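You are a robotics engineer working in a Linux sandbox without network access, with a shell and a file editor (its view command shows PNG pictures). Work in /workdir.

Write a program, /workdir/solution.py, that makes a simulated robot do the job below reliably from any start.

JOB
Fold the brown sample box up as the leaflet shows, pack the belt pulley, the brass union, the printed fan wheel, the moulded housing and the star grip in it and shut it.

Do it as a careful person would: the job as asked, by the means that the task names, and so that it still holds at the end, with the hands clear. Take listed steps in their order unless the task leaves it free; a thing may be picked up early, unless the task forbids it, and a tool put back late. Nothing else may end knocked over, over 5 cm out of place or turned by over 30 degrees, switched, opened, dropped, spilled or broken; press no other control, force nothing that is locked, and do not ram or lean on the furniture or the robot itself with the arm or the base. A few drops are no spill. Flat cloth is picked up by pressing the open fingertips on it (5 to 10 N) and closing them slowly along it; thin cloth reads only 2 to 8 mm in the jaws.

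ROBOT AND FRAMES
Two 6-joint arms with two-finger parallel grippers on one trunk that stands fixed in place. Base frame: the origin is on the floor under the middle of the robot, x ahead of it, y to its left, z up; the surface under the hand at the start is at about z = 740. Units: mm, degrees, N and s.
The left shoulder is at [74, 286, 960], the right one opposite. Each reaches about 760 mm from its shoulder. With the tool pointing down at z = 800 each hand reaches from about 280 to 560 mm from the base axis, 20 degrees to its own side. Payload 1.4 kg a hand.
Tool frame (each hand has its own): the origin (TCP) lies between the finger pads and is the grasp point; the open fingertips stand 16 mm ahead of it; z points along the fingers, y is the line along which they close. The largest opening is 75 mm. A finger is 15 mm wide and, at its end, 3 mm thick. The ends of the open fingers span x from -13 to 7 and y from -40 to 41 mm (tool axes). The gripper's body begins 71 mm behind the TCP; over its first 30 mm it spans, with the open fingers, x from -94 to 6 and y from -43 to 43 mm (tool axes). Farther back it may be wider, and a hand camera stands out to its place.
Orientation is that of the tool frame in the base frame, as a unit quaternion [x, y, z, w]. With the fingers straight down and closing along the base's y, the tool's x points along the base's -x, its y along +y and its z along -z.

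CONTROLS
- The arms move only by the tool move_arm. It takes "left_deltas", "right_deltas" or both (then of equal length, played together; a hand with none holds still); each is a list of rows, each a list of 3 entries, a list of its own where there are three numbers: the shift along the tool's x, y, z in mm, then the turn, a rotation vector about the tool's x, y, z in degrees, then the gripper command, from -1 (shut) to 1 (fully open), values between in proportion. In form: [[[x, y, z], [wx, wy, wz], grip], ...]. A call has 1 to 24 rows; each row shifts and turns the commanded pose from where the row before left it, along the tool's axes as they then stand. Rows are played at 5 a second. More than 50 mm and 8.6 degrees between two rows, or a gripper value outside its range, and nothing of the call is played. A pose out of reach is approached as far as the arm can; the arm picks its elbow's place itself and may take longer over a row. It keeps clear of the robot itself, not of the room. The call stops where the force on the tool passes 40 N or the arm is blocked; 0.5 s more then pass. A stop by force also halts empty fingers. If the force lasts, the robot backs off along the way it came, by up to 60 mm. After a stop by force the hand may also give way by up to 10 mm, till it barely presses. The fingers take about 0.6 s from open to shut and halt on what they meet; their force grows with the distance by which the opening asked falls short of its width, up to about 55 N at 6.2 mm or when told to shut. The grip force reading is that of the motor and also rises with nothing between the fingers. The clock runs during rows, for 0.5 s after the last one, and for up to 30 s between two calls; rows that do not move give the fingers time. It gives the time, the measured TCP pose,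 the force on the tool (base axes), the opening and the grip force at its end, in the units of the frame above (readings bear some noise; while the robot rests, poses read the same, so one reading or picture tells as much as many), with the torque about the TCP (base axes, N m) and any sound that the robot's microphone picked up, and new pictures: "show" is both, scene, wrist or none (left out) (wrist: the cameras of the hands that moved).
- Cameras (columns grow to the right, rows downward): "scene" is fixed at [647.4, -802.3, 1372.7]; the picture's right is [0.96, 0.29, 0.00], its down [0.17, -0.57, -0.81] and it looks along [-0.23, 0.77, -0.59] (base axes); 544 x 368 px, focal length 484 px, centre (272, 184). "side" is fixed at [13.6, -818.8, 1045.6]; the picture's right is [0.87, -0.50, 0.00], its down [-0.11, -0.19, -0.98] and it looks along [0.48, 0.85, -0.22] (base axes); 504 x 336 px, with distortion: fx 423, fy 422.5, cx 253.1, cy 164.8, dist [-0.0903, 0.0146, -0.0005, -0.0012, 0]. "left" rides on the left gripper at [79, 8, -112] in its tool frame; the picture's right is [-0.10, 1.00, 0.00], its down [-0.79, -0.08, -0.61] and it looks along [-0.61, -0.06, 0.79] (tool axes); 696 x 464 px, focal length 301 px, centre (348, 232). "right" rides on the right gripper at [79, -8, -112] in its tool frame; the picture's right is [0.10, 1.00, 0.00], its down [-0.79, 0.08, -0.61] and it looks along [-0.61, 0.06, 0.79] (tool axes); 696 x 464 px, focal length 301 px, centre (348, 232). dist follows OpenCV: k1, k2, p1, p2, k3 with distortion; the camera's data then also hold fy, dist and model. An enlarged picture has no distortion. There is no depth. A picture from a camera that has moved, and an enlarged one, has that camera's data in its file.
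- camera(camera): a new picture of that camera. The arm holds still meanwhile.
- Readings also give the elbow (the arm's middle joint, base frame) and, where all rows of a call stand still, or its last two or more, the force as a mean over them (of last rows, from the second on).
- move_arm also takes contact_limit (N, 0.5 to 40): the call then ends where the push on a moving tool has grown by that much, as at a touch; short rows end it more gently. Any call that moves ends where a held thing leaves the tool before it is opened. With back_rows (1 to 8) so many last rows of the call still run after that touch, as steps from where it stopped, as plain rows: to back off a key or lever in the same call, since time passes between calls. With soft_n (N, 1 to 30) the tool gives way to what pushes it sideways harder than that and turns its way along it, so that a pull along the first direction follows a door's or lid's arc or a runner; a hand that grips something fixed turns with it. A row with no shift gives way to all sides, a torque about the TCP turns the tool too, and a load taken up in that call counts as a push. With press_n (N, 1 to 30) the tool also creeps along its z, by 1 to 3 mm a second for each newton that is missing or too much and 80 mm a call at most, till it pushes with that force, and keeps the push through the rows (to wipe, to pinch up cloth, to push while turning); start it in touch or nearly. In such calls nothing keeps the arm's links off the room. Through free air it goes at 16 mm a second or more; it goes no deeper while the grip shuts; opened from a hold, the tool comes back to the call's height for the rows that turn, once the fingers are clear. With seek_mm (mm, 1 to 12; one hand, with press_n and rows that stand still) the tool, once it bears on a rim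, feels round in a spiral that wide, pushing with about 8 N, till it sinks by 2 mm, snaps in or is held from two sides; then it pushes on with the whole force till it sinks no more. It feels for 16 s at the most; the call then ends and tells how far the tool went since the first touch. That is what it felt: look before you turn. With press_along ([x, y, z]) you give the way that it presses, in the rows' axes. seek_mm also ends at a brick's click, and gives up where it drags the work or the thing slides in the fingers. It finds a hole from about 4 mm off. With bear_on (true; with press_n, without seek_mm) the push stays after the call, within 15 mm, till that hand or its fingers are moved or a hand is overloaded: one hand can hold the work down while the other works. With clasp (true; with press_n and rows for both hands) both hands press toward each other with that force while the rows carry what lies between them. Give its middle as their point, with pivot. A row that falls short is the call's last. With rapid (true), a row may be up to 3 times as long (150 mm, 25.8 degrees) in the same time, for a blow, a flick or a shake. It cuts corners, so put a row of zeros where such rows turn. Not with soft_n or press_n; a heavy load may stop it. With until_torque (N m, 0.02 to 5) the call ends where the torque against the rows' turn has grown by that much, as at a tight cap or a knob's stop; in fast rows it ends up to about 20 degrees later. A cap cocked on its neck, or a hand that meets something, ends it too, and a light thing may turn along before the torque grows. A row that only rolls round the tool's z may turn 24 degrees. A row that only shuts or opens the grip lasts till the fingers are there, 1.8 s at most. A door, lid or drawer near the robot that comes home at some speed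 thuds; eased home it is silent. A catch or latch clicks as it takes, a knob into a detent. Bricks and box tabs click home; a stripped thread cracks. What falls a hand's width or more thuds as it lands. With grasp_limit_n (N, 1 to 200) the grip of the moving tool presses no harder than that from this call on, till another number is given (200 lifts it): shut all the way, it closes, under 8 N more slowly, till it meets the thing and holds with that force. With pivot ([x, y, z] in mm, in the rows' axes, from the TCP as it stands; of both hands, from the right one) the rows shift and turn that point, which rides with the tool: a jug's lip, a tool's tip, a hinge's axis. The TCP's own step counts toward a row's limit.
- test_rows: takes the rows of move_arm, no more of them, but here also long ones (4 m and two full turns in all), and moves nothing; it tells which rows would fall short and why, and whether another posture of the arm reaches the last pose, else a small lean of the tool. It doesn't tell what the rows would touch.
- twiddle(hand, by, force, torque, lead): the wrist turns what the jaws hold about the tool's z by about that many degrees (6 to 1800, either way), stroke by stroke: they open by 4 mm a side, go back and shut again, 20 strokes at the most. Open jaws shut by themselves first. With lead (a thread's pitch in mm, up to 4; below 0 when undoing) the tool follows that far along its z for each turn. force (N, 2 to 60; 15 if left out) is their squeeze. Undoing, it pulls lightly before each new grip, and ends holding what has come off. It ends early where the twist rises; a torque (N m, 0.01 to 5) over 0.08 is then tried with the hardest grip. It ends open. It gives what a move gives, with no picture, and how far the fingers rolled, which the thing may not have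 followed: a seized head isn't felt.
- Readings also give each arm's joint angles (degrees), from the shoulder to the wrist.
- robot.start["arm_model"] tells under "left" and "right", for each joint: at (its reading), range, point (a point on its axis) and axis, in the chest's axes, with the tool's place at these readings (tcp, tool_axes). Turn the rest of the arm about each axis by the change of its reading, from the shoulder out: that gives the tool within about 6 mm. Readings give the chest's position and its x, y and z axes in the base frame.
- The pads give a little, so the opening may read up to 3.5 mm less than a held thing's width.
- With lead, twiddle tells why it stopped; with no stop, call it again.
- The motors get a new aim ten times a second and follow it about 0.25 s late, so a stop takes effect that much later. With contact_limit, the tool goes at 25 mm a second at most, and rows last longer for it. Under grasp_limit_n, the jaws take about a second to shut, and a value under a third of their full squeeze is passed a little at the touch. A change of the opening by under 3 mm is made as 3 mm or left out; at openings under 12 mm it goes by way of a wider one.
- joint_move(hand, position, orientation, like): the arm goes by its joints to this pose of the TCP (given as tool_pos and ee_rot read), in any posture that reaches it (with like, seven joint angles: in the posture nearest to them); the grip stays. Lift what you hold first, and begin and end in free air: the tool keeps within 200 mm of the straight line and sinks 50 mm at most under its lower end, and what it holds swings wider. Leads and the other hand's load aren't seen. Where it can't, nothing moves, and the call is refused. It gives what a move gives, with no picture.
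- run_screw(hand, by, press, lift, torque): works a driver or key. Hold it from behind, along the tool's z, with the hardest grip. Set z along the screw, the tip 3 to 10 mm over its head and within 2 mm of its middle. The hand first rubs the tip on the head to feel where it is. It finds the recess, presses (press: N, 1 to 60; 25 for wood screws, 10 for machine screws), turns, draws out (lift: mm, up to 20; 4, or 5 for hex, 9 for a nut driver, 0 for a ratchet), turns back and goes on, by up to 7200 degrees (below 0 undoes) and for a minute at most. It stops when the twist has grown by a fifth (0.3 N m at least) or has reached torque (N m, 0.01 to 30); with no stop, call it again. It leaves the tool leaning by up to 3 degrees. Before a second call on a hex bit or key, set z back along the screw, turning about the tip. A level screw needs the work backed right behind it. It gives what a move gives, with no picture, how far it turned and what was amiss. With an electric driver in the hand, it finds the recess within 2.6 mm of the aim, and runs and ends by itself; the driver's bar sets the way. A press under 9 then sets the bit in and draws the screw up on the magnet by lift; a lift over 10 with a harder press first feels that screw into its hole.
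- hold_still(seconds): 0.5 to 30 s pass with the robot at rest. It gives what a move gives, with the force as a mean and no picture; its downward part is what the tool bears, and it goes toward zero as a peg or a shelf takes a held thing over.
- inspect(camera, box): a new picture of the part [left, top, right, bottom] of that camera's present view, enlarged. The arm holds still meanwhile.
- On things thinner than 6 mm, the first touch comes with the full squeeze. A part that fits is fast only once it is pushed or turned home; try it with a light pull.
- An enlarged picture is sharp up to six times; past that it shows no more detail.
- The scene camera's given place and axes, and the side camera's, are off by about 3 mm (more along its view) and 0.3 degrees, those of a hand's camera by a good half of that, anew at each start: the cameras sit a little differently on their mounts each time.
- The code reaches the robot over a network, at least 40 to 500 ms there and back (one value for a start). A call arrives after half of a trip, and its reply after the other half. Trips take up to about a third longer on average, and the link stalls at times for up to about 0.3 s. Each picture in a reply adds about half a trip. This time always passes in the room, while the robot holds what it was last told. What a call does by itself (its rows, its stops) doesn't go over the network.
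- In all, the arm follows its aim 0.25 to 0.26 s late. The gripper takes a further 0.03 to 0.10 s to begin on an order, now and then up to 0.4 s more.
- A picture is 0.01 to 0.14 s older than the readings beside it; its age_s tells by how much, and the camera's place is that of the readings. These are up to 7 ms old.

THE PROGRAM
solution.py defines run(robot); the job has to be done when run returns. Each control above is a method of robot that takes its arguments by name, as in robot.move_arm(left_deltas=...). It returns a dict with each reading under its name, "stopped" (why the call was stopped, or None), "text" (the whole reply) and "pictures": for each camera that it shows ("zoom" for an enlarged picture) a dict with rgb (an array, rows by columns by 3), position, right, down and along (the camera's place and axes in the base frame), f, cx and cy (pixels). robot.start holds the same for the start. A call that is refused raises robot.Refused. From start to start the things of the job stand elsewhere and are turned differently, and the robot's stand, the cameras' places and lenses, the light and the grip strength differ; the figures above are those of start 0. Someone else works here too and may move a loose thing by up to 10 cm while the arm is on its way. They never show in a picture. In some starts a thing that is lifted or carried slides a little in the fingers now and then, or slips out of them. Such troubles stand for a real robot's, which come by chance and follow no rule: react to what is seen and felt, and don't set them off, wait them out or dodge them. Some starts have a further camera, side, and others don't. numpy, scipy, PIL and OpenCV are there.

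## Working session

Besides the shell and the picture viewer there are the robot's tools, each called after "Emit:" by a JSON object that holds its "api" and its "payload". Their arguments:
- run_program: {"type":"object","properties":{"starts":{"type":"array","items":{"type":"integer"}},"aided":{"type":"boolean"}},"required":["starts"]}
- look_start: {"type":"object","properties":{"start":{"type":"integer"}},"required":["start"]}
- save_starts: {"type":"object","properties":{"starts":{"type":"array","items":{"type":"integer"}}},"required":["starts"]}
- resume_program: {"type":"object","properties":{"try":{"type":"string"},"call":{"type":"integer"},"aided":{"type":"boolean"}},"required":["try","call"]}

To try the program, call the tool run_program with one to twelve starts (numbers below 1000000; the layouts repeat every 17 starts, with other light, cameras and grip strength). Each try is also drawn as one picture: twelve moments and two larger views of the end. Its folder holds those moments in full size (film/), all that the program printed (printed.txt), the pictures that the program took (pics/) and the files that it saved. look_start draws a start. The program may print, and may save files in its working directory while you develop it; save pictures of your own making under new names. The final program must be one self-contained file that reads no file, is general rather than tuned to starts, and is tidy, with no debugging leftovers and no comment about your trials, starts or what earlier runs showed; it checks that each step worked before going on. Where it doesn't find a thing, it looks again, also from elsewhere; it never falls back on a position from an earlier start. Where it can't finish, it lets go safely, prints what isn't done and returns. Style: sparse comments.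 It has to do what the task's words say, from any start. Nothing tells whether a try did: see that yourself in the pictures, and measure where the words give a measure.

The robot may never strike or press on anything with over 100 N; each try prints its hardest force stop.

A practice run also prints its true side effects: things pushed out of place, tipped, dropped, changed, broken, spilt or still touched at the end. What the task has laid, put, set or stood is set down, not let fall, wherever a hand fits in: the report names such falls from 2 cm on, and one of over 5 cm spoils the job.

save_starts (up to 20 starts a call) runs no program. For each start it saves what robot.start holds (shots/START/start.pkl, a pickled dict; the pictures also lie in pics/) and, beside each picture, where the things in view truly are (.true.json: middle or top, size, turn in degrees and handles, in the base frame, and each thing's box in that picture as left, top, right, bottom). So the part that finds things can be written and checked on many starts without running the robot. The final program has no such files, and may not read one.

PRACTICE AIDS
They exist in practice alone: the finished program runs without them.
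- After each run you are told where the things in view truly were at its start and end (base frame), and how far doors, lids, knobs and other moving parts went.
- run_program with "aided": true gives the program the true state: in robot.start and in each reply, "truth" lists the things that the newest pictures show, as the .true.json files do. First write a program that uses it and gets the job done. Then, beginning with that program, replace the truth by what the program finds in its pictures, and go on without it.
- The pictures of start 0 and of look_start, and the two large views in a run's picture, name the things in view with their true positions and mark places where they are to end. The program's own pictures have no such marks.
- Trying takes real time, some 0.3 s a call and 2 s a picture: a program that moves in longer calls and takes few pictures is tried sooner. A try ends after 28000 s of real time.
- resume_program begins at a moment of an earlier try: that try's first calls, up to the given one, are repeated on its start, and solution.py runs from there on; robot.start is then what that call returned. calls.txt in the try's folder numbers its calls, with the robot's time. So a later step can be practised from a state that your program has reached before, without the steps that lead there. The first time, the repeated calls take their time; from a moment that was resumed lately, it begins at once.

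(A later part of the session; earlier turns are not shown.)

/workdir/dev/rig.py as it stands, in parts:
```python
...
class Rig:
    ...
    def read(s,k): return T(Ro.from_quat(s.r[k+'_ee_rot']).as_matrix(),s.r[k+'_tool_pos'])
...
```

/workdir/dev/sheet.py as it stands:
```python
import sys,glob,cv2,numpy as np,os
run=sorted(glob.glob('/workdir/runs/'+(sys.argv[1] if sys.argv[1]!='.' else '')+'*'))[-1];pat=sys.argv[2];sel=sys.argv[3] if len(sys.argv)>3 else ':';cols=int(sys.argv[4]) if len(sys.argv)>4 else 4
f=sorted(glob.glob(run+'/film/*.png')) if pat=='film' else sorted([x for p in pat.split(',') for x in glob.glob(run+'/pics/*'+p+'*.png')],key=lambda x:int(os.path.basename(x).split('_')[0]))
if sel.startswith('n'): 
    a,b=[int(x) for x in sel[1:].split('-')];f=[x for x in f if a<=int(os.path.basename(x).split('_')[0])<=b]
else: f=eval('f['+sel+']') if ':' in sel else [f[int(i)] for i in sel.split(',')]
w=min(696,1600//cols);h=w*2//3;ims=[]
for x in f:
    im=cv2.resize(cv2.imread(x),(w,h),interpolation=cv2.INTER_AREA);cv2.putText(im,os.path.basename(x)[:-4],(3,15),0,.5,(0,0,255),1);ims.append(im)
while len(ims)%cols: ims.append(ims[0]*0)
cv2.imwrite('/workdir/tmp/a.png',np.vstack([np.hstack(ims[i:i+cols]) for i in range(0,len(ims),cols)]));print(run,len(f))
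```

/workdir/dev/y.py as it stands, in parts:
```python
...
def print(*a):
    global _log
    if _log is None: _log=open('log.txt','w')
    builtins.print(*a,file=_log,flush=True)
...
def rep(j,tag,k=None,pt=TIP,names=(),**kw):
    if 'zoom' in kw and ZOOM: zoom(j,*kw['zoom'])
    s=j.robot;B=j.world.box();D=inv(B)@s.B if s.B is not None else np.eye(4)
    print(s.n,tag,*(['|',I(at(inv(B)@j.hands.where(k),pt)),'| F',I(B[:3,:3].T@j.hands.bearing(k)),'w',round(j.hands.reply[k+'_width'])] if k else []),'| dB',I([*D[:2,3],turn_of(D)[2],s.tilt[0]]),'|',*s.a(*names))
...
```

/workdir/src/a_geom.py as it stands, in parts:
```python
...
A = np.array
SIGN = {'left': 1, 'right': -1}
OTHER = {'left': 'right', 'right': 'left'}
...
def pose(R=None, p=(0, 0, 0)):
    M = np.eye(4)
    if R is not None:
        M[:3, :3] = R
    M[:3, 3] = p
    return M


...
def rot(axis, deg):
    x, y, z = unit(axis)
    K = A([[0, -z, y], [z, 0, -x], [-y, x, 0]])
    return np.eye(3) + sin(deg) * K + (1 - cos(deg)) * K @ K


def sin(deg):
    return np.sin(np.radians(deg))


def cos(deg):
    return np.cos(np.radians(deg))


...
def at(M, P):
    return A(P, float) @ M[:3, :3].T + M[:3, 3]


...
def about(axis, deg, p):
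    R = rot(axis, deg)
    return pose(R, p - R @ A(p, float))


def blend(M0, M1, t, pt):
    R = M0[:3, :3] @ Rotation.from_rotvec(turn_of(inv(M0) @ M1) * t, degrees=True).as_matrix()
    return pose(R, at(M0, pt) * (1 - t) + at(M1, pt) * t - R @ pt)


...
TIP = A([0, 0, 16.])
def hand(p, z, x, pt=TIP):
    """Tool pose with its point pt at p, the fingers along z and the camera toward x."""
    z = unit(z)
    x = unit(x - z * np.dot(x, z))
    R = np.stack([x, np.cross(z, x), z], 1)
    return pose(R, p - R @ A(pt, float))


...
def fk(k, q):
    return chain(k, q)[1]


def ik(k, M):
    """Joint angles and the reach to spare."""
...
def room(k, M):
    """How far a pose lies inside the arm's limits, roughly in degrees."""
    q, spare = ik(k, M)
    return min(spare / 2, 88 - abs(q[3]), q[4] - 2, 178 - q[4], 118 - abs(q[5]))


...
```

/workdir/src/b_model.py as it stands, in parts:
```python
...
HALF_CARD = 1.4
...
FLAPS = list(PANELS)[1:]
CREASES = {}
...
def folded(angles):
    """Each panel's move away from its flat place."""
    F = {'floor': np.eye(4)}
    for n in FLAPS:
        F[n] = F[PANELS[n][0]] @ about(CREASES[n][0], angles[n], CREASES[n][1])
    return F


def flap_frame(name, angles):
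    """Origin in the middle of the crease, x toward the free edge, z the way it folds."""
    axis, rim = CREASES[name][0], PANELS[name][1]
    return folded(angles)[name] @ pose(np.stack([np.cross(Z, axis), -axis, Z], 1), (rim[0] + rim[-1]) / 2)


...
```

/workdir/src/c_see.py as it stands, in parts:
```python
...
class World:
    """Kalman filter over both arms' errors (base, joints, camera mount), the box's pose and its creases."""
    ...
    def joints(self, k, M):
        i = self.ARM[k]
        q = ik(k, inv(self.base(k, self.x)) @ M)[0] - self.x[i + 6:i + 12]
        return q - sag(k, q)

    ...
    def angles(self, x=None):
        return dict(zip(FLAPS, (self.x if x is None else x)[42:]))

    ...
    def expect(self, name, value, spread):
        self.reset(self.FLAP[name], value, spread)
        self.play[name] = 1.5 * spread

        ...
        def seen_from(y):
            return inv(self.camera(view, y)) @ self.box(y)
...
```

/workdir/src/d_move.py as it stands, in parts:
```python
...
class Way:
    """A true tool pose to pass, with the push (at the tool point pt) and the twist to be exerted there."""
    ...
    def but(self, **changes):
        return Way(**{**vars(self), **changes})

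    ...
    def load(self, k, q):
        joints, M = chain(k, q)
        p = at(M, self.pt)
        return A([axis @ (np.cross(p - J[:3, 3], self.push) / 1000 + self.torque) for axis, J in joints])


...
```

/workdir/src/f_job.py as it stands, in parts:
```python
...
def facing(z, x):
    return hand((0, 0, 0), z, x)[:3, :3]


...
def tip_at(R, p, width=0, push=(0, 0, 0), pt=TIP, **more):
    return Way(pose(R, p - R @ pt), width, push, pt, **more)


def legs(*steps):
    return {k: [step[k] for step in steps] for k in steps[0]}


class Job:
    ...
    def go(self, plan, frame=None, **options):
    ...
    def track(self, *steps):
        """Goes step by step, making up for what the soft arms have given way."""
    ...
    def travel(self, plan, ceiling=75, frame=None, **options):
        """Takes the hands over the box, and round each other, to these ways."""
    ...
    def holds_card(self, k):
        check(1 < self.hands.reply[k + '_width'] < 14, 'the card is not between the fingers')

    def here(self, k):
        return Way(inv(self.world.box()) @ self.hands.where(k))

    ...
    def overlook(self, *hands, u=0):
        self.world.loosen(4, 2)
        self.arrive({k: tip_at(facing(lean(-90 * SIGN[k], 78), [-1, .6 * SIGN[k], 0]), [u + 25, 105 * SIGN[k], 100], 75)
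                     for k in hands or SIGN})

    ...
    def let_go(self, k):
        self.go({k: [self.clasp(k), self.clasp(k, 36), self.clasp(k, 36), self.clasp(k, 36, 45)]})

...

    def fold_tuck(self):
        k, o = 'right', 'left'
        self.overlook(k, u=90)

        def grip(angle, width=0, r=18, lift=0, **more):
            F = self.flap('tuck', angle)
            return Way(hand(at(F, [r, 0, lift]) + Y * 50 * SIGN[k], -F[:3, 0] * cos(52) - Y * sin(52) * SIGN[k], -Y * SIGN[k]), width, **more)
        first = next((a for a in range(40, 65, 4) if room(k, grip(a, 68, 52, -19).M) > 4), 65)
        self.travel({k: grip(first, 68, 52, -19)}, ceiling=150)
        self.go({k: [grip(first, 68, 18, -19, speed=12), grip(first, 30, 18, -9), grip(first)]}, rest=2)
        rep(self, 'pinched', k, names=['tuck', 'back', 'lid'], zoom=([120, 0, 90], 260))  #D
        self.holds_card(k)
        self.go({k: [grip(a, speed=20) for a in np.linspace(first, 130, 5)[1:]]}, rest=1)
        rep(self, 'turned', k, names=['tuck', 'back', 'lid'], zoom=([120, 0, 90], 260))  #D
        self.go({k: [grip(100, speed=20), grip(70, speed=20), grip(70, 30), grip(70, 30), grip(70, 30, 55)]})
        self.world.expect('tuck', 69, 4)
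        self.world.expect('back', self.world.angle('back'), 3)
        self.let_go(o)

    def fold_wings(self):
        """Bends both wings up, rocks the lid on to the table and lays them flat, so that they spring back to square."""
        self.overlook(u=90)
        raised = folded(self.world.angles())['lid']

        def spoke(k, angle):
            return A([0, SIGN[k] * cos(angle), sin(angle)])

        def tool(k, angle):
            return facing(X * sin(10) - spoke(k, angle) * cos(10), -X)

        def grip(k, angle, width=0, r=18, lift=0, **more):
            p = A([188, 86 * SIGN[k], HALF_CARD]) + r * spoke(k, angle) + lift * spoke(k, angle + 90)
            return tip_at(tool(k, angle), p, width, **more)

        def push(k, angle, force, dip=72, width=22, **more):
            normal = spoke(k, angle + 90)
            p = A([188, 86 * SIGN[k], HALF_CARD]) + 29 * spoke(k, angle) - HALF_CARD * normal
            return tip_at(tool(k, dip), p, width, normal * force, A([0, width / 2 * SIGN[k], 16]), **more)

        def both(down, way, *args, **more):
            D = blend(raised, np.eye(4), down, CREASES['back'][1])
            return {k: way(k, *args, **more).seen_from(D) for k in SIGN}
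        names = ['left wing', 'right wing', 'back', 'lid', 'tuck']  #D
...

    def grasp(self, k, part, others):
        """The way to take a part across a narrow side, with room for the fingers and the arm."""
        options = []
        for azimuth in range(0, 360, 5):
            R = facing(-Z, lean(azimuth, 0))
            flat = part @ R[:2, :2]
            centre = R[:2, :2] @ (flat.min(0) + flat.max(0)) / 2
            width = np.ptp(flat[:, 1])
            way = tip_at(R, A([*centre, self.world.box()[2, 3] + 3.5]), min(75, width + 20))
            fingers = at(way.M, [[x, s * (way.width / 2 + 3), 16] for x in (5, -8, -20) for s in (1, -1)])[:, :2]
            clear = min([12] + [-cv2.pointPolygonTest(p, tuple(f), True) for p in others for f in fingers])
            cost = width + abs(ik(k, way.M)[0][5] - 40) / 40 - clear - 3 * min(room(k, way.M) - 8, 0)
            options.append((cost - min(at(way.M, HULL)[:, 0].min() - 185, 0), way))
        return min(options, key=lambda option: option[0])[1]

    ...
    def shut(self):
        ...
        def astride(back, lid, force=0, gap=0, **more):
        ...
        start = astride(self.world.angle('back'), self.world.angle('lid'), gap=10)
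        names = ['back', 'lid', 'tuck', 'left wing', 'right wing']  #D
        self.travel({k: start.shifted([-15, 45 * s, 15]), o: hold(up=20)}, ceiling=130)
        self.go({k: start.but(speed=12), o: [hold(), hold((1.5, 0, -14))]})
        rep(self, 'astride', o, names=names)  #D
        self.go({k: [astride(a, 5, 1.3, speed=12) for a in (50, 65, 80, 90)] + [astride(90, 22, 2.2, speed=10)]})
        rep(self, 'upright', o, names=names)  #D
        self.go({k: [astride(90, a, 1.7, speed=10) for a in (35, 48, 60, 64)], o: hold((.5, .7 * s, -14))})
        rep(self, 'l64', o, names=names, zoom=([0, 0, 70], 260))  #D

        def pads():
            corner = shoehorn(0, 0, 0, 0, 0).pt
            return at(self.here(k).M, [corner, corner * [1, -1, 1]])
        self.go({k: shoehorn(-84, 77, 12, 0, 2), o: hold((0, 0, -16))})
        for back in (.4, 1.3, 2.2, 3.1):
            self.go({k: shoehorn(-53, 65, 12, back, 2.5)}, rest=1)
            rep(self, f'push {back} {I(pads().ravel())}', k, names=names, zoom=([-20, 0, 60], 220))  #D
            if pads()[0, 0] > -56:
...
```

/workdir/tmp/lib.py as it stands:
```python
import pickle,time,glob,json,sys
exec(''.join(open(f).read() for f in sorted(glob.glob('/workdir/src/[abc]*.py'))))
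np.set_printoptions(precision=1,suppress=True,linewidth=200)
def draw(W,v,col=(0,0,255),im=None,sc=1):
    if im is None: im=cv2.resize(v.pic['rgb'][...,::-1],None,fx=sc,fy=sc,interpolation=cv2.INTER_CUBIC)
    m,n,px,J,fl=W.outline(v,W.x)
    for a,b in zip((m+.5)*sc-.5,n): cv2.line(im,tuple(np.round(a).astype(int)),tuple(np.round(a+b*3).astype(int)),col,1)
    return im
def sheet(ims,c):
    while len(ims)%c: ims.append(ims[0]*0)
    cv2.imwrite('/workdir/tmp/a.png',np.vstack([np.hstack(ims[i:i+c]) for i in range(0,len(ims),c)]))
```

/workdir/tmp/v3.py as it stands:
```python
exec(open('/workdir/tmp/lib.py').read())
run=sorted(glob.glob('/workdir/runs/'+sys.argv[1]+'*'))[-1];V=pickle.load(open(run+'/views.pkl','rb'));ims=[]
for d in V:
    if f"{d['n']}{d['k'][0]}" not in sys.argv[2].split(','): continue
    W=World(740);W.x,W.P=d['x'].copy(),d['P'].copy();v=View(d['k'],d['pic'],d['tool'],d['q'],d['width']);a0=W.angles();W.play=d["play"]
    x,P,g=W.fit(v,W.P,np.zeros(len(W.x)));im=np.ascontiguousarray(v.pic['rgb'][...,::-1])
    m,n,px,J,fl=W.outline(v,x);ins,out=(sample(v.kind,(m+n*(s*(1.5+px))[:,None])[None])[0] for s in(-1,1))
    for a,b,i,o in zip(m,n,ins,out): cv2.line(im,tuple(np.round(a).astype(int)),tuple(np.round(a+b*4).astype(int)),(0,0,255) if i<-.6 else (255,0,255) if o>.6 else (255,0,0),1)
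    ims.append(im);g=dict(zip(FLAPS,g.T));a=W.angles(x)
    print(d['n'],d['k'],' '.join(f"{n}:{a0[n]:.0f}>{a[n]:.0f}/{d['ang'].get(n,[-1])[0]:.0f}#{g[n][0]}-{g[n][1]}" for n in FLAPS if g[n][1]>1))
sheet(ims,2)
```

View /workdir/tmp/a.png

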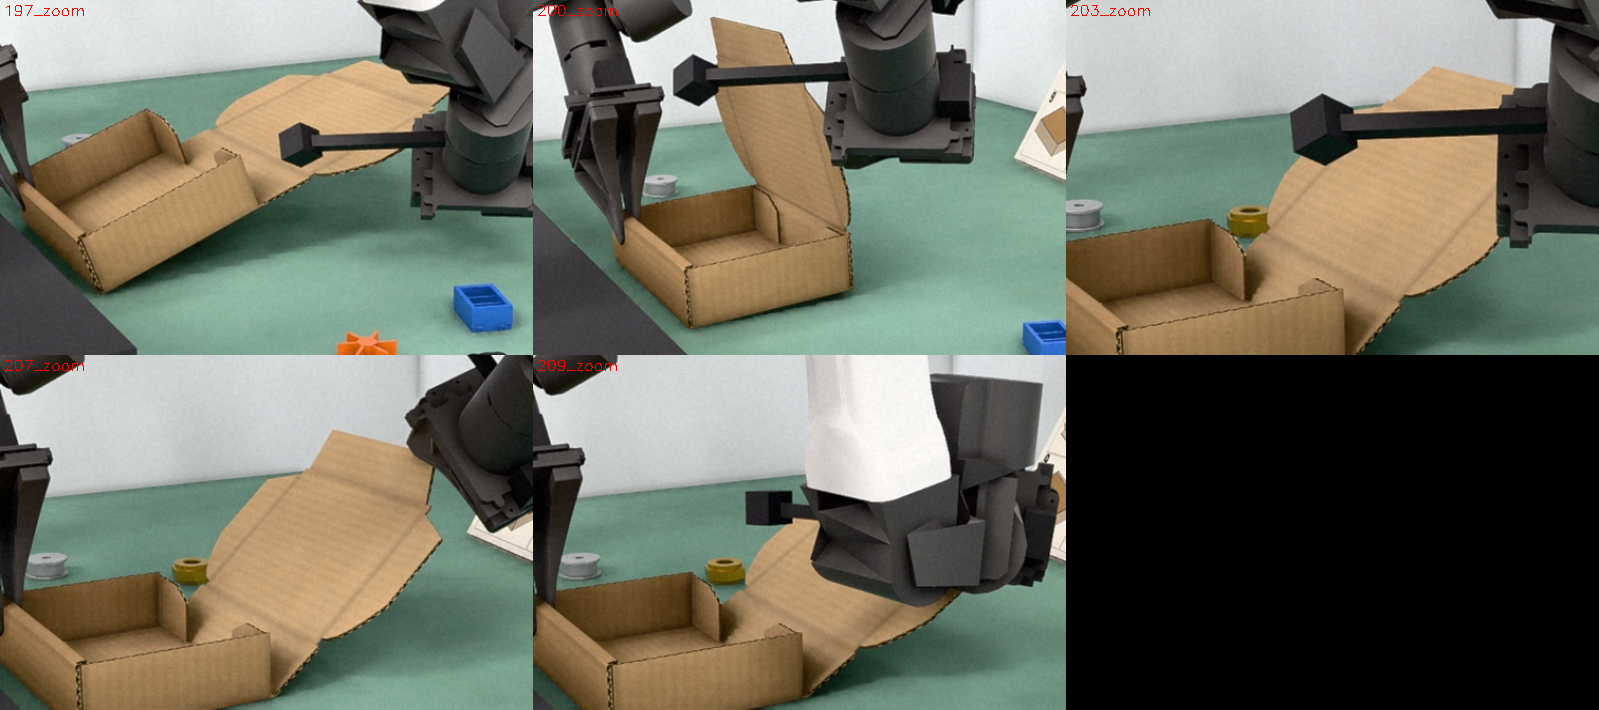

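```bash
cd /workdir && cat > tmp/s1.py <<'E'
exec(''.join(open(f).read() for f in sorted(__import__('glob').glob('/workdir/src/[abcd]*.py'))))
import itertools
W=World(740);k='right'
def rm(x,back,first,side,v,cam,r0=46,tilt=0):
    B=pose(None,(x,0,740))@about(Y,-tilt,[-70,0,0]);ang=dict.fromkeys(FLAPS,0);ang['back']=back;out=[]
    for a,r,l in ((first,r0,-10),(first,14,-10),(80,14,0),(105,14,0),(130,14,0),(70,50,0)):
        F=flap_frame('tuck',{**ang,'tuck':a})
        M=B@hand(at(F,[r,0,l])-Y*v,-F[:3,0]*cos(side)+Y*sin(side),Y*cam)
        q=W.joints(k,M);out.append(room(k,fk(k,q)))
    return out
for x,tilt in ((344,0),(325,0),(344,10)):
  for first in (15,25,35):
    res=sorted(((min(min(rm(x,b,first,s,v,c,tilt=tilt)) for b in (35,42)),s,v,c) for s in range(30,91,6) for v in (45,55,62) for c in (1,-1)),reverse=True)[:3]
    print(x,tilt,first,[(round(a),*b) for a,*b in res])
E
python3 tmp/s1.py; cat dev/margins.py
```

```text
344 0 15 [(5, 90, 45, -1), (4, 90, 55, -1), (4, 90, 62, -1)]
344 0 25 [(6, 90, 45, -1), (5, 84, 45, -1), (5, 90, 55, -1)]
344 0 35 [(6, 84, 45, -1), (6, 90, 45, -1), (5, 84, 55, -1)]
325 0 15 [(4, 90, 45, -1), (4, 84, 45, -1), (3, 90, 55, -1)]
325 0 25 [(5, 84, 45, -1), (4, 84, 55, -1), (4, 90, 45, -1)]
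325 0 35 [(8, 72, 62, 1), (7, 66, 45, 1), (6, 66, 55, 1)]
344 10 15 [(6, 90, 45, -1), (5, 90, 55, -1), (4, 90, 62, -1)]
344 10 25 [(8, 72, 62, 1), (6, 90, 45, -1), (6, 66, 45, 1)]
344 10 35 [(8, 66, 55, 1), (8, 66, 62, 1), (8, 72, 62, 1)]
"""per-step margins for forced placements. args: x,y ..."""
import sys,os,numpy as np
src=open('/workdir/dev/fake.py').read()
src=src[:src.index("    r=R();")].replace("for n in map(int,sys.argv[1:]):","for n in [13]:")
TAB={}
for a in sys.argv[1:]:
    x,y=map(float,a.split(','));g={};exec(src,g);G=g['G'];A=np.array;res={};cur=['']
    def straighten(j): j.world.place(G['pose'](None,(x,y,740)))
    def audit(j,plan):
        r=res.setdefault(cur[0],{});n=max(map(len,plan.values()))
        def low(k,v,tag=''):
            if v<r.get(k,(99,))[0]: r[k]=(v,tag)
        for i in range(n):
            M={k:plan[k][min(i,len(plan[k])-1)].M if k in plan else G['LAST'].get(k,j.hands.where(k)) for k in G['SIGN']}
            low('H',G['gap'](M['left'],M['right']))
            for k in plan:
                w=plan[k][min(i,len(plan[k])-1)];q,sp=G['ik'](k,w.M);q=q+w.load(k,q)/G['STIFF'];Mc=G['fk'](k,q)
                for v,t in((sp/2,'r'),(88-abs(q[3]),'4'),(min(q[4]-2,178-q[4]),'5'),(118-abs(q[5]),'6')): low('L',v,k[0]+t)
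                P=G['at'](Mc,G['HULL']);low('B',np.hypot(np.maximum(P[:,0]-140,0),np.maximum(abs(P[:,2]-868)-22,0)).min()-28,k[0])
        G['LAST'].update({k:v[-1].M for k,v in plan.items()})
    G['audit']=audit;G['Job'].straighten=straighten;G['Job'].clear=lambda j:None
    def pr(*a):
        if a and a[0]=='#': cur[0]=a[1]
        elif a and 'File' in str(a[0]): print(a[0])
    G['print']=pr;G['run'](g['R']())
    for s,r in res.items(): TAB.setdefault(s,{})[a]=' '.join(f'{k}{v[0]:.0f}{v[1] and ":"+v[1]}' for k,v in r.items() if v[0]<{'L':9,'B':24,'H':16}[k])
print(' '*11,*[f'{a:24}' for a in sys.argv[1:]])
for s,r in TAB.items():
    if any(r.values()): print(f'{s:11}',*[f'{r.get(a,""):24}' for a in sys.argv[1:]])
```

```bash
cd /workdir && cat > tmp/s1.py <<'E'
exec(''.join(open(f).read() for f in sorted(__import__('glob').glob('/workdir/src/[abcd]*.py'))))
W=World(740);k='right'
def Q(x,back,first,side,v,cam,tilt=0,yaw=0,y=0):
    B=pose(rot(Z,yaw),(x,y,740))@about(Y,-tilt,[-70,0,0]);ang=dict.fromkeys(FLAPS,0);ang['back']=back;out=[]
    for a,r,l,o in ((first,18,-10,40),(first,18,-10,0),(80,18,0,0),(105,18,0,0),(130,18,0,0),(70,18,0,40)):
        F=flap_frame('tuck',{**ang,'tuck':a});z=-F[:3,0]*cos(side)+Y*sin(side)
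        M=B@hand(at(F,[r,0,l])-Y*v-z*o,z,cam*(F[:3,0]*sin(side)+Y*cos(side)))
        q=W.joints(k,M);out.append(fk(k,q))
    return out
def sh(*a,**kw):
    print(a,kw,' | '.join(' '.join(f'{x:.0f}' for x in [*ik(k,M)[0][3:],ik(k,M)[1]]) for M in Q(*a,**kw)))
for side in (52,70,90,105):
  for cam in (1,-1): sh(344,37,15,side,50,cam)
for yaw,y in ((0,0),(-12,0),(0,-40),(-20,0),(-12,-20)):
  for first in (15,25):
    res=sorted(((min(room(k,M) for b in (35,42) for M in Q(344,b,first,s,v,c,yaw=yaw,y=y)),s,v,c) for s in range(30,121,6) for v in (50,) for c in (1,-1)),reverse=True)[:4]
    print(yaw,y,first,[(round(a),*b) for a,*b in res])
E
python3 tmp/s1.py
```

```text
(344, 37, 15, 52, 50, 1) {} 113 35 96 -0 | 107 33 101 -0 | 2 43 103 123 | -36 47 99 174 | -71 49 94 191 | 24 40 99 100
(344, 37, 15, 52, 50, -1) {} 112 32 -77 -0 | 106 31 -71 -0 | 2 48 -68 137 | -39 55 -74 214 | -80 59 -84 243 | 25 43 -71 104
(344, 37, 15, 70, 50, 1) {} 106 18 97 -0 | 94 16 109 -0 | -9 24 107 106 | -38 26 101 131 | -64 28 94 138 | 16 21 99 89
(344, 37, 15, 70, 50, -1) {} 106 17 -76 -0 | 93 15 -63 -0 | -12 27 -66 142 | -46 31 -74 196 | -78 34 -84 213 | 14 22 -72 112
(344, 37, 15, 90, 50, 1) {} -75 3 -138 98 | -73 8 -140 95 | -68 8 155 77 | -65 8 130 71 | -63 8 105 70 | -72 3 167 84
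(344, 37, 15, 90, 50, -1) {} -58 3 42 63 | -55 7 40 60 | -69 8 -25 135 | -75 9 -50 152 | -80 9 -75 157 | -70 3 -13 129
(344, 37, 15, 105, 50, 1) {} -117 20 -104 75 | -108 24 -111 77 | -121 14 -128 -0 | 217 10 -125 -0 | 183 7 -109 -0 | -129 15 -111 -0
(344, 37, 15, 105, 50, -1) {} -108 17 83 52 | -98 21 74 55 | -137 14 60 15 | 212 11 63 -0 | 178 8 76 -0 | 226 15 79 1
0 0 15 [(1, 90, 50, -1), (0, 84, 50, -1), (-13, 78, 50, -1), (-13, 78, 50, 1)]
0 0 25 [(1, 90, 50, -1), (0, 84, 50, -1), (-2, 78, 50, -1), (-8, 78, 50, 1)]
-12 0 15 [(-3, 90, 50, -1), (-3, 84, 50, -1), (-4, 78, 50, -1), (-5, 60, 50, 1)]
-12 0 25 [(0, 54, 50, 1), (-3, 90, 50, -1), (-3, 84, 50, -1), (-4, 60, 50, 1)]
0 -40 15 [(-29, 72, 50, 1), (-29, 66, 50, 1), (-29, 78, 50, 1), (-29, 66, 50, -1)]
0 -40 25 [(-20, 72, 50, 1), (-21, 66, 50, -1), (-21, 72, 50, -1), (-21, 66, 50, 1)]
-20 0 15 [(-8, 54, 50, 1), (-9, 48, 50, 1), (-10, 90, 50, -1), (-11, 84, 50, -1)]
-20 0 25 [(-9, 48, 50, 1), (-9, 36, 50, 1), (-9, 54, 50, 1), (-9, 48, 50, -1)]
-12 -20 15 [(-3, 90, 50, -1), (-3, 66, 50, 1), (-3, 84, 50, -1), (-5, 78, 50, -1)]
-12 -20 25 [(2, 60, 50, 1), (-1, 54, 50, 1), (-3, 90, 50, -1), (-3, 84, 50, -1)]
```

```bash
cd /workdir && python3 - <<'E'
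p='src/f_job.py';s=open(p).read()
i=s.index("    def fold_tuck(self):");j=s.index("    def fold_wings(self):")
s=s[:i]+'''    def fold_tuck(self):
        """Lifts the lid on one finger till the tuck lies in line with the jaws, then pinches and turns it."""
        k, o = 'right', 'left'
        self.overlook(k, u=90)
        low = self.world.angle('back')

        def grip(back, angle, width=0, r=15, lift=0, **more):
            F = flap_frame('tuck', {**self.world.angles(), 'back': back, 'tuck': angle})
            return Way(hand(at(F, [r, 0, lift]) + Y * 50 * SIGN[k], -F[:3, 0] * cos(52) - Y * sin(52) * SIGN[k], -Y * SIGN[k]), width, **more)

        def under(t):
            back, angle, width = low + (68 - low) * t, first + (12 - first) * t, 68 - 44 * t
            return grip(back, angle, width, 13, width / 2 - 38 * sin(angle) - 2, speed=14)
        first = next((a for a in range(40, 65, 4) if room(k, grip(low, a, 68, 52, -15).M) > 4), 65)
        self.travel({k: grip(low, first, 68, 52, -15)}, ceiling=150)
        self.go({k: [grip(low, first, 68, 13, -15, speed=12)] + [under(t) for t in (0, .33, .66, 1)]}, rest=2)
        rep(self, f'lifted {first}', k, names=['tuck', 'back', 'lid'], zoom=([120, 0, 90], 260))  #D
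        self.go({k: grip(68, 12)}, rest=2)
        rep(self, 'pinched', k, names=['tuck', 'back', 'lid'], zoom=([120, 0, 90], 260))  #D
        self.holds_card(k)
        self.go({k: [grip(b, a, speed=20) for b, a in ((60, 35), (52, 58), (45, 82), (42, 106), (42, 130))]}, rest=1)
        rep(self, 'turned', k, names=['tuck', 'back', 'lid'], zoom=([120, 0, 90], 260))  #D
        self.holds_card(k)
        self.go({k: [grip(42, 100, speed=20), grip(42, 70, speed=20), grip(42, 70, 30), grip(42, 70, 30), grip(42, 70, 30, 55)]})
        self.world.expect('tuck', 69, 4)
        self.world.expect('back', 38, 4)
        self.let_go(o)

'''+s[j:]
open(p,'w').write(s)
E
python3 dev/margins.py 402,0 2>&1 | tail -3; dev/b from=060_start0:tuck ZOOM=False
```

```text
            402,0                   
back        B6:l                    
resume 060_start0 call 159
```

Emit:
{"api": "resume_program", "payload": {"try": "060_start0", "call": 159, "aided": true}}

```text
start 0: the program ran to its end; ended at 703 s after 95 calls; force stops 0; side effects: return box lid is still touched; return box flap is still touched; sample star does not stay where it was left; sample housing does not stay where it was left; picture: runs/061_start0/film.png
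truly, at the start (base frame, mm): brown sample box middle [437.0, -69.0, 741.0], turned -60.0 degrees; belt pulley middle [407.0, 176.0, 748.0], turned -90.0 degrees; brown sample box inside top [439.0, -69.0, 743.0], turned -60.0 degrees; brass union middle [494.0, 211.0, 749.0], turned 12.0 degrees; printed fan wheel middle [370.0, -285.0, 749.0], turned -102.0 degrees; moulded housing middle [478.0, -262.0, 748.0], turned 70.0 degrees; star grip middle [419.0, -346.0, 749.0], turned -110.0 degrees; brown sample box left front ear middle [299.0, -17.0, 741.0], turned to -0.0 degrees (shut 90.0, open 0.0); brown sample box inner wall middle [313.0, -140.0, 741.0], turned to 0.0 degrees (shut 90.0, open 0.0); brown sample box right front ear middle [412.0, -215.0, 741.0], turned to -0.0 degrees (shut 90.0, open 0.0); brown sample box wall top middle [335.0, -128.0, 741.0], turned to -0.0 degrees (shut 90.0, open 0.0); brown sample box left side middle [380.0, 30.0, 741.0], turned to 0.0 degrees (shut 90.0, open 0.0); brown sample box front wall middle [357.0, -115.0, 741.0], turned to -0.0 degrees (shut 90.0, open 0.0); brown sample box right side middle [494.0, -169.0, 741.0], turned to 0.0 degrees (shut 90.0, open 0.0); brown sample box left back ear middle [460.0, 75.0, 741.0], turned to 0.0 degrees (shut 90.0, open 0.0); brown sample box back wall middle [517.0, -24.0, 741.0], turned to -0.0 degrees (shut 90.0, open 0.0)
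truly, at the end (base frame, mm): brown sample box middle [235.0, -44.0, 744.0], turned -95.0 degrees; belt pulley middle [264.0, -16.0, 760.0], turned 116.0 degrees; brown sample box inside top [236.0, -44.0, 746.0], turned -95.0 degrees; brass union middle [214.0, 10.0, 746.0], turned -151.0 degrees; printed fan wheel middle [246.0, -70.0, 760.0], turned 11.0 degrees; moulded housing middle [203.0, -95.0, 749.0], turned -89.0 degrees; star grip middle [210.0, -44.0, 748.0], turned 72.0 degrees; brown sample box lid middle [310.0, -44.0, 864.0], turned to 39.4 degrees (shut 90.0, open 0.0); brown sample box left lid wing middle [300.0, 44.0, 860.0], turned to 87.8 degrees (shut 90.0, open 0.0); brown sample box lid flap middle [279.0, -39.0, 925.0], turned to 84.5 degrees (shut 90.0, open 0.0); brown sample box left back ear middle [298.0, 19.0, 779.0], turned to 90.1 degrees (shut 90.0, open 0.0); brown sample box back wall middle [312.0, -48.0, 782.0], turned to 47.3 degrees (shut 90.0, open 0.0); brown sample box right lid wing middle [286.0, -130.0, 868.0], turned to 87.3 degrees (shut 90.0, open 0.0); brown sample box right back ear middle [287.0, -113.0, 786.0], turned to 89.7 degrees (shut 90.0, open 0.0); brown sample box left side middle [237.0, 48.0, 762.0], turned to 91.1 degrees (shut 90.0, open 0.0); brown sample box wall top middle [160.0, -37.0, 771.0], turned to 81.3 degrees (shut 90.0, open 0.0)
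truly, parts that move: brown sample box left front ear turns from 90 (shut) to 0 (open) degrees: -0 at the start, -0 to 89.6 on the way, 89.6 at the end; brown sample box inner wall turns from 90 (shut) to 0 (open) degrees: 0 at the start, 0 to 99 on the way, 97.6 at the end; brown sample box right front ear turns from 90 (shut) to 0 (open) degrees: -0 at the start, -0 to 89.6 on the way, 89.6 at the end; brown sample box wall top turns from 90 (shut) to 0 (open) degrees: -0 at the start, -0 to 81.9 on the way, 81.3 at the end; brown sample box left side turns from 90 (shut) to 0 (open) degrees: 0 at the start, 0 to 91.1 on the way, 91.1 at the end; brown sample box front wall turns from 90 (shut) to 0 (open) degrees: -0 at the start, -0 to 90.5 on the way, 89.4 at the end; brown sample box right side turns from 90 (shut) to 0 (open) degrees: 0 at the start, 0 to 90.5 on the way, 90.3 at the end; brown sample box left back ear turns from 90 (shut) to 0 (open) degrees: 0 at the start, 0 to 92.4 on the way, 90.1 at the end
```

```bash
cd /workdir && dev/lg | cut -c1-150 | grep -v "CLASH.*box"
```

```text
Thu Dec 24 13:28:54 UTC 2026
== runs/061_start0
# tuck 159 437
162 lifted 65 | 133 -54 176 | F -1 0 2 w 24 | dB 0 -4 -1 1 | 0.2 64.1 3.9
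163 pinched | 134 -53 179 | F 2 1 0 w 2 | dB 0 -4 -1 1 | 11.1 64.5 4.6
164 turned | 180 -54 119 | F 1 0 -1 w 2 | dB 0 -4 -1 1 | 129.3 (64.5) 3.4
# wings 166 461
169 pinched | 155 106 85 | F -1 -3 -0 w 2 | dB 1 -4 -1 0 | 39.4 39.9 33.9 5.2 66.1
170 rocked | 190 89 28 | F 5 -3 -3 w 2 | dB 13 -4 -1 33 | 78.5 79.1 33.9 -1.1 66.0
176 flat | 190 46 11 | F -0 -1 -12 w 22 | dB 13 -6 -1 34 | 172.0 80.0 33.9 0.0 65.9
182 flat | 188 -49 13 | F 2 2 -13 w 21 | dB 13 -5 -1 34 | 172.0 172.0 33.9 0.0 65.9
184 rocked back | 151 92 94 | F -2 -1 -3 w 2 | dB 4 -4 0 0 | 79.9 80.1 33.8 4.4 65.9
  look 186 left [108  30] [-2.2 -1.   0. ]
186 rest | dB 1 -3 -0 0 | 85.8 82.3 34.0 -0.4 65.9
# pack 186 515
parts 482 -258, 421 -340, 369 -276, 496 215, 363 129, 386 300,
191 took 495 213 31 | 151 209 -0 | F -1 -1 -0 w 34 | dB 0 -3 -0 0 |
196 put | -25 51 4 | F -0 -1 -2 w 34 | dB -0 -3 -0 0 |
parts 768 -356, 478 -261, 421 -342, 371 -278, 385 299,
201 took 387 300 37 | 45 297 0 | F -1 -0 0 w 36 | dB -0 -3 -0 0 |
206 put | 28 27 4 | F 1 -2 -2 w 36 | dB -0 -3 -0 0 |
parts 478 -261, 422 -343, 369 -275,
parts 479 -256, 365 -282,
213 took 484 -256 30 | 129 -265 3 | F -1 1 0 w 27 | dB -1 -4 -0 0 |
218 put | -23 -53 7 | F -1 -2 -4 w 27 | dB -0 -4 -0 0 |
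parts 367 -285,
223 took 365 -280 37 | 17 -288 3 | F -1 -0 -1 w 36 | dB -0 -4 -0 0 |
228 put | 28 -28 7 | F -1 1 -2 w 36 | dB -1 -4 -0 0 |
parts
parts
parts 420 -343,
235 took 424 -338 31 | 67 -346 4 | F -1 -0 -1 w 34 | dB -1 -4 -0 0 |
240 put | -24 -3 7 | F -0 0 -4 w 34 | dB -1 -4 -0 0 |
# shut 241 658
244 astride | -28 88 48 | F -2 -2 -13 w 0 | dB -0 -4 -0 0 | 34.0 -0.4 65.9 (85.9) 82.3
245 upright | -28 88 48 | F 0 -1 -15 w 0 | dB -1 -4 -1 0 | (34.0) 21.8 65.9 85.9 82.3
246 l64 | -28 88 48 | F -0 -1 -15 w 0 | dB -1 -4 -1 0 | (34.0) 42.6 65.5 86.9 81.5
248 push 0.4 -43 50 73 30 49 91 | -7 54 83 | F 4 3 -4 w 75 | dB -1 -4 -1 0 | 90.5 42.1 65.5 86.9 (81.5)
249 down -37 52 68 35 50 88 | -2 54 80 | F -1 4 -17 w 75 | dB -1 -4 -1 0 | 90.6 43.3 65.8 87.6 (81.5)
250 forth -38 51 68 35 49 88 | -2 54 79 | F -7 3 -11 w 75 | dB -2 -4 -1 0 | 90.7 43.2 64.8 87.7 (81.5)
251 off -36 51 78 38 49 89 | 1 54 86 | F -7 3 -7 w 75 | dB -2 -4 -1 0 | 90.6 37.5 63.4 87.7 (81.5)
252 up | -36 60 93 | F -3 -1 -0 w 75 | dB -42 3 1 0 | 89.5 31.1 62.6 87.9 (81.5)
253 pressed | -33 13 77 | F -1 1 -19 w 69 | dB -88 -30 -6 0 | 41.2 75.0 72.2 87.9 87.3
254 free | -47 1 114 | F 0 -0 4 w 69 | dB -112 -45 -6 15 | 47.3 39.4 84.5 87.8 87.3
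```

```bash
cd /workdir && grep -h -A14 "^# wings" runs/048*/log.txt | grep -v CLASH | cut -c1-130; grep -A14 "^# shut" runs/051*/log.txt | grep -v CLASH | cut -c1-140; python3 dev/sheet.py . film 8:12 2
```

```text
# wings 143 385
  look 144 right [114  18] [-0.1  1.4  0.2]
147 pinched | 152 105 89 | F -3 -3 0 w 2 | dB 5 -4 0 1 | 40.2 40.6 35.8 6.6 67.6
149 rocked | 191 94 25 | F 3 -3 -1 w 2 | dB 20 -3 0 36 | 79.7 79.0 35.8 -0.2 67.4
  track -3 3 -6 89.5 83.3
  track -5 2 -2 104.6 79.8
  track -7 -2 1 123.1 79.8
# shut 169 448
172 astride | -32 89 49 | F -0 0 -15 w 0 | dB 5 -4 -0 0 | 37.7 1.5 67.3 (100.9) 97.9
173 upright | -32 88 49 | F -1 -1 -14 w 0 | dB 4 -5 -1 0 | (37.7) 21.3 67.3 100.8 97.9
175 l64 | -32 87 49 | F -1 -1 -15 w 0 | dB 4 -5 -1 0 | (37.7) 64.4 67.1 100.8 (97.9)
178 push 0.4 -51 53 61 22 51 76 | -15 56 70 | F 3 1 -4 w 75 | dB 4 -5 -1 0 | 88.1 64.2 103.2 100.8 (97.9)
180 down -58 55 45 16 54 60 | -21 58 54 | F -0 0 -8 w 75 | dB 4 -5 -1 0 | 89.4 81.9 103.4 100.8 (97.9)
182 forth -57 55 45 16 53 60 | -21 58 54 | F -4 0 -2 w 75 | dB 3 -5 -1 0 | 89.5 82.2 103.3 100.8 (97.9)
184 off -73 58 60 2 55 59 | -36 60 61 | F -4 -1 -2 w 75 | dB 3 -5 -1 0 | 90.6 83.5 95.1 105.0 (97.9)
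186 up | -46 60 81 | F -1 -0 1 w 75 | dB -1 -6 -0 0 | (90.6) 84.9 91.3 103.4 (97.9)
188 pressed | -53 2 51 | F -0 -1 -13 w 26 | dB -1 -6 -0 0 | (90.6) 93.8 85.8 102.9 97.9
190 free | -49 4 108 | F 2 1 3 w 26 | dB -1 -6 -0 0 | (90.6) 93.8 85.8 102.9 97.9
/workdir/runs/061_start0 4
```

```bash
cd /workdir && sed -n '/^# wings/,/^# pack/p' runs/048*/log.txt | grep -v "CLASH\|track" | cut -c1-130 | tail -8; diff <(sed -n '/def fold_wings/,/def grasp/p' tmp/src_bak1/f_job.py) <(sed -n '/def fold_wings/,/def grasp/p' src/f_job.py) | cut -c1-220
```

```text
178 -64 62 9 0 3 | -67 53 59 | F 3 2 -5 w 75 | dB 3 -6 -2 0 | 88.4 75.5 80.1 100.8 (97.9)
180 -56 58 9 1 4 | -64 54 60 | F 7 3 -8 w 75 | dB 3 -6 -1 0 | 85.4 78.4 79.1 100.8 (97.9)
182 -56 52 5 0 5 | -62 56 65 | F 6 5 -14 w 75 | dB 3 -5 -1 0 | 85.4 78.5 78.9 100.8 (97.9)
184 -72 53 2 -2 4 | -63 59 65 | F -1 2 -9 w 75 | dB 4 -5 -1 0 | 85.5 78.4 78.7 100.8 (97.9)
186 -115 51 0 -2 5 | -90 62 55 | F -5 -1 -5 w 75 | dB 3 -5 -1 0 | (85.5) 84.4 42.3 111.1 (97.9)
188 -115 51 0 0 10 | -91 62 54 | F -3 -1 -7 w 75 | dB 3 -5 -1 0 | (85.5) 84.9 39.0 112.1 (97.9)
191 free | -56 60 112 | F 0 0 2 w 75 | dB 3 -6 -1 0 | (82.4) 64.7 53.0 103.4 (97.9)
193 later | -56 60 112 | F 0 0 2 w 75 | dB 3 -6 -1 0 | (82.4) 64.1 53.0 103.4 (97.9)
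```

```bash
cd /workdir && sed -n '/^# wings/,/^# shut/p' runs/048*/log.txt | grep -v "CLASH\|track" | cut -c1-130 | tail -6; grep -h "rocked back" -A3 runs/04*/log.txt | grep -v CLASH | cut -c1-130
```

```text
163 flat | 186 -51 12 | F -1 2 -15 w 22 | dB 20 -3 0 36 | 172.0 172.0 35.7 0.1 67.3
166 rocked back | 141 94 94 | F -2 1 1 w 2 | dB 4 -3 0 0 | 79.9 81.3 35.8 5.8 67.3
  look 168 left [138  14] [-0.2 -2.7 -0.1]
  look 168 right [115  32] [-0.   1.5  0. ]
169 rest | dB 5 -4 -0 0 | 100.9 97.9 37.7 1.5 67.3
# shut 169 0
167 rocked back | 142 92 95 | F -2 -0 2 w 2 | dB 5 -2 -1 1 | 80.7 80.6 36.2 6.5 53.0
  look 169 right [116  10] [3.1 5.2 0. ]
170 rest | dB 6 -3 -0 0 | 83.8 80.6 36.4 1.5 53.0
--
167 rocked back | 142 92 95 | F -2 0 1 w 2 | dB 6 -2 -1 1 | 80.9 80.4 36.3 5.8 53.0
  look 169 left [126  15] [  0.4 -12.7   0.1]
170 rest | dB 5 -4 -0 0 | 96.2 96.1 36.2 1.5 53.0
# shut 170 0
--
166 rocked back | 141 94 94 | F -2 1 1 w 2 | dB 4 -3 0 0 | 79.9 81.3 35.8 5.8 67.3
  look 168 left [138  14] [-0.2 -2.7 -0.1]
  look 168 right [115  32] [-0.   1.5  0. ]
169 rest | dB 5 -4 -0 0 | 100.9 97.9 37.7 1.5 67.3
```

```bash
cd /workdir && python3 - <<'E'
import pickle,numpy as np
np.set_printoptions(precision=1,suppress=True,linewidth=200)
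exec(''.join(open(f).read() for f in sorted(__import__('glob').glob('/workdir/src/[ab]*.py'))));print(FLAPS)
m=pickle.load(open('runs/061_start0/marks.pkl','rb'))
for k in ('pack','shut','end'): w=pickle.loads(m[k])['world'];print(w['x'][42:],np.sqrt(np.diag(w['P']))[42:])
E
python3 tmp/v3.py 061_start0 186l,186r,242l,242r
```

```text
['front', 'top', 'inner', 'back', 'lid', 'tuck', 'left side', 'left front ear', 'left back ear', 'left wing', 'right side', 'right front ear', 'right back ear', 'right wing']
[92.5 85.  94.  32.8  0.7 66.4 90.8 85.  88.3 80.7 89.2 85.8 89.  91.1] [ 3.6  5.   5.   0.8  1.   6.7  0.7  1.7  1.   6.   1.   1.7  2.4 10.3]
[88.7 85.  94.  33.   0.4 64.4 89.8 85.3 89.5 82.3 89.  85.4 89.9 78.7] [0.2 5.  5.  0.3 0.3 0.4 0.3 0.2 0.4 0.3 0.3 0.2 0.4 0.4]
[88.7 85.  94.  33.   0.3 64.5 89.8 85.3 89.5 82.2 89.  85.5 89.8 78.7] [0.2 5.  5.  0.2 0.3 0.4 0.3 0.2 0.4 0.3 0.3 0.2 0.4 0.4]
186 left top:85>85/81#0-3 right front ear:86>86/90#0-8
186 right top:85>85/81#0-18 left front ear:85>85/90#0-12
242 left 
242 right 
```

View /workdir/tmp/a.png

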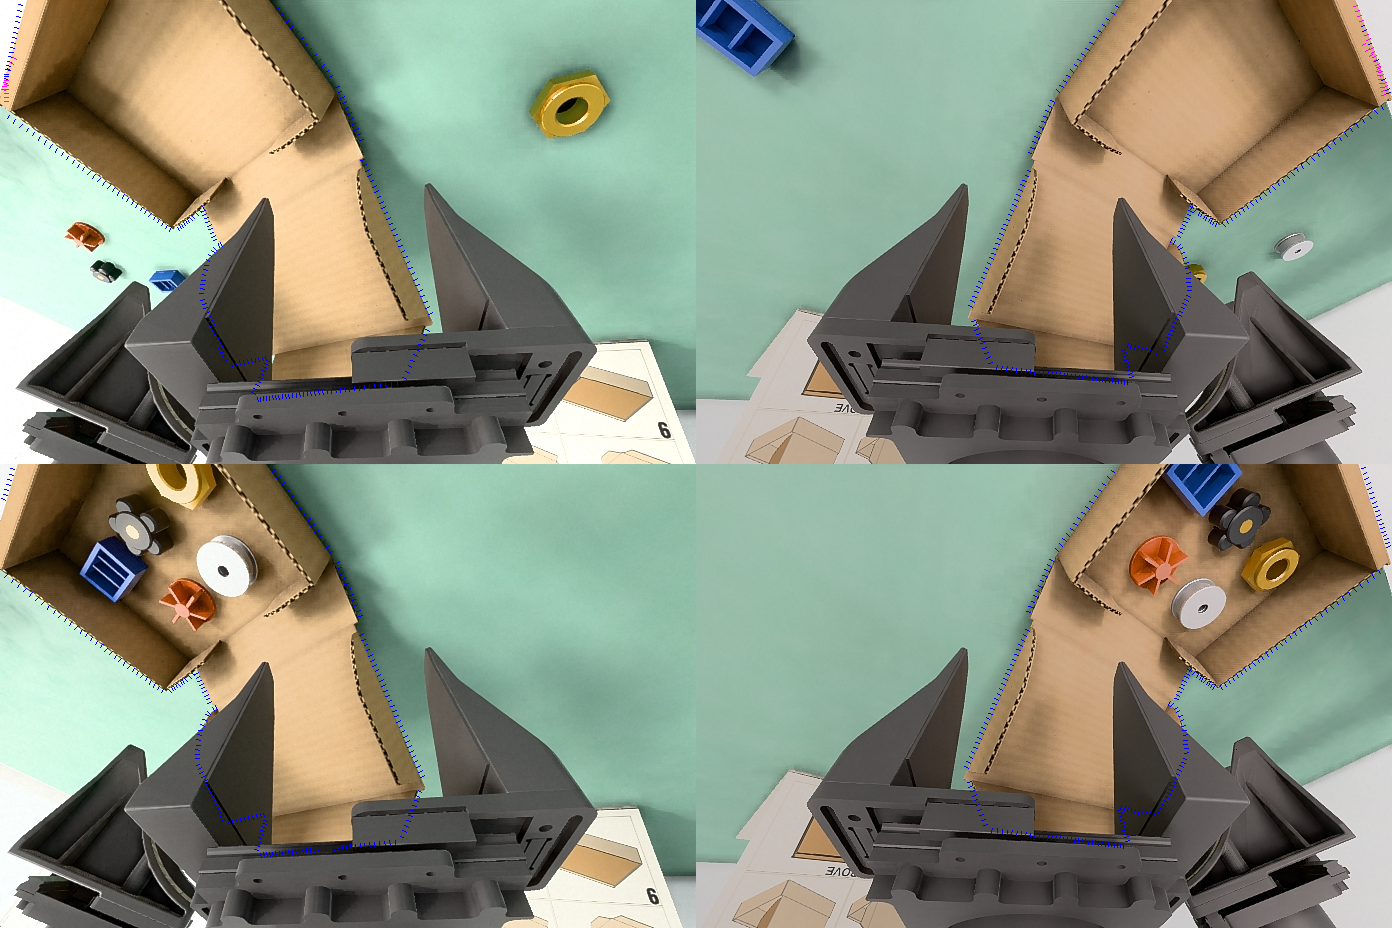

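```bash
cd /workdir && python3 - <<'E'
p='src/f_job.py';s=open(p).read()
i=s.index("    def fold_wings(self):");j=s.index("    def grasp(self, k, part, others):")
s=s[:i]+'''    def at_wings(self, down, way, *args, **more):
        """Both hands' ways at the wings, with the lid rocked that much of the way down to the table."""
        D = blend(folded(self.world.angles())['lid'], np.eye(4), down, CREASES['back'][1])
        return {k: way(k, *args, **more).seen_from(D) for k in SIGN}

    def fold_wings(self):
        """Bends both wings up, rocks the lid on to the table and lays them flat, so that they spring back to square."""
        both, grip, push = self.at_wings, wing_grip, wing_push
        self.overlook(u=90)
        first = np.clip(min(self.world.angle(f'{k} wing') for k in SIGN), 36, 80)
        names = ['left wing', 'right wing', 'back', 'lid', 'tuck']  #D
        self.travel(both(0, grip, first, 60, 58, -15), ceiling=110)
        self.go(both(0, grip, first, 60, 16, -15, speed=12), rest=2)
        self.go(legs(both(0, grip, first, 30, 16, -8), both(0, grip, first)), rest=2)
        rep(self, 'pinched', 'left', names=names, zoom=([120, 0, 60], 260))  #D
        for k in SIGN:
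            self.holds_card(k)
        self.go(legs(*[both(t, grip, first + (80 - first) * t, speed=15) for t in (.25, .5, .75, 1)]), rest=1)
        rep(self, 'rocked', 'left', names=names, zoom=([120, 0, 60], 260))  #D
        for k, hold in (('left', grip('right', 80, speed=8)), ('right', push('left', 174, 0))):
            s = SIGN[k]
            self.go({OTHER[k]: hold.but(push=(0, 2.5 * s, -16)), k: push(k, 66, 2, 68, 14, speed=4)})
            self.track(*[{k: push(k, a, 5.8, speed=5)} for a in (80, 100, 120, 140)])
            self.go({k: [push(k, 158, 5.8, speed=5), push(k, 174, 12, speed=5)], OTHER[k]: hold.but(push=(0, s, -12))}, rest=2)
            rep(self, 'flat', k, names=names, zoom=([120, 0, 60], 260))  #D
        self.go(legs(*[both(1, push, a, f, speed=8) for a, f in ((160, 3), (130, 1.5), (105, .5), (90, 0))],
                     both(1, grip, 80, 22, 22, 4), both(1, grip, 80, 0, 22)), rest=2)
        self.go(legs(*[both(t, grip, 80, 0, 22, speed=15) for t in (.66, .33, 0)]), rest=1)
        rep(self, 'rocked back', 'left', names=names, zoom=([120, 0, 60], 260))  #D
        self.nudge_wings()

    def nudge_wings(self):
        """Leaves both wings leaning in, so that they will pass between the side walls."""
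        names = ['left wing', 'right wing', 'back', 'lid', 'tuck']  #D
        self.go(self.at_wings(0, wing_push, 80, 0, speed=5), rest=2)
        self.go(legs(*[self.at_wings(0, wing_push, a, f, speed=5) for a, f in ((95, 1), (112, 1.8))]), rest=2)
        rep(self, 'nudged', 'left', names=names, zoom=([120, 0, 60], 260))  #D
        self.go(legs(self.at_wings(0, wing_push, 80, 0, speed=5), self.at_wings(0, wing_grip, 84, 30, 30, 4, speed=10), self.at_wings(0, wing_grip, 84, 30, 64, 4)))
        for k in SIGN:
            self.world.expect(f'{k} wing', 97, 5)
        self.overlook(u=70)
        rep(self, 'rest', names=names, zoom=([120, 0, 60], 260))  #D

'''+s[j:]
s=s.replace('''def legs(*steps):''','''def spoke(k, angle):
    return A([0, SIGN[k] * cos(angle), sin(angle)])


def wing_grip(k, angle, width=0, r=18, lift=0, **more):
    """A grip on a wing of the lid, as if the lid lay flat."""
    p = A([188, 86 * SIGN[k], HALF_CARD]) + r * spoke(k, angle) + lift * spoke(k, angle + 90)
    return tip_at(facing(X * sin(10) - spoke(k, angle) * cos(10), -X), p, width, **more)


def wing_push(k, angle, force, dip=72, width=22, **more):
    """The outer finger pushing on a wing of the lid, as if the lid lay flat."""
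    p = at(wing_grip(k, angle, 0, 29, -HALF_CARD).M, TIP)
    pad = A([0, width / 2 * SIGN[k], 16])
    return tip_at(wing_grip(k, dip).M[:3, :3], p, width, spoke(k, angle + 90) * force, pad, **more)


def legs(*steps):''')
s=s.replace("""        rep(self, 'l64', o, names=names, zoom=([0, 0, 70], 260))  #D
""","""        rep(self, f'l64 {I(self.here(k).M[:3, 3] - astride(90, 64).M[:3, 3])}', o, names=names, zoom=([0, 0, 70], 260))  #D
""")
open(p,'w').write(s)
E
python3 dev/margins.py 402,0 2>&1 | tail -3; dev/b from=061_start0:wings ZOOM=False
```

```text
            402,0                   
tuck        L8:r4                   
resume 061_start0 call 166
```

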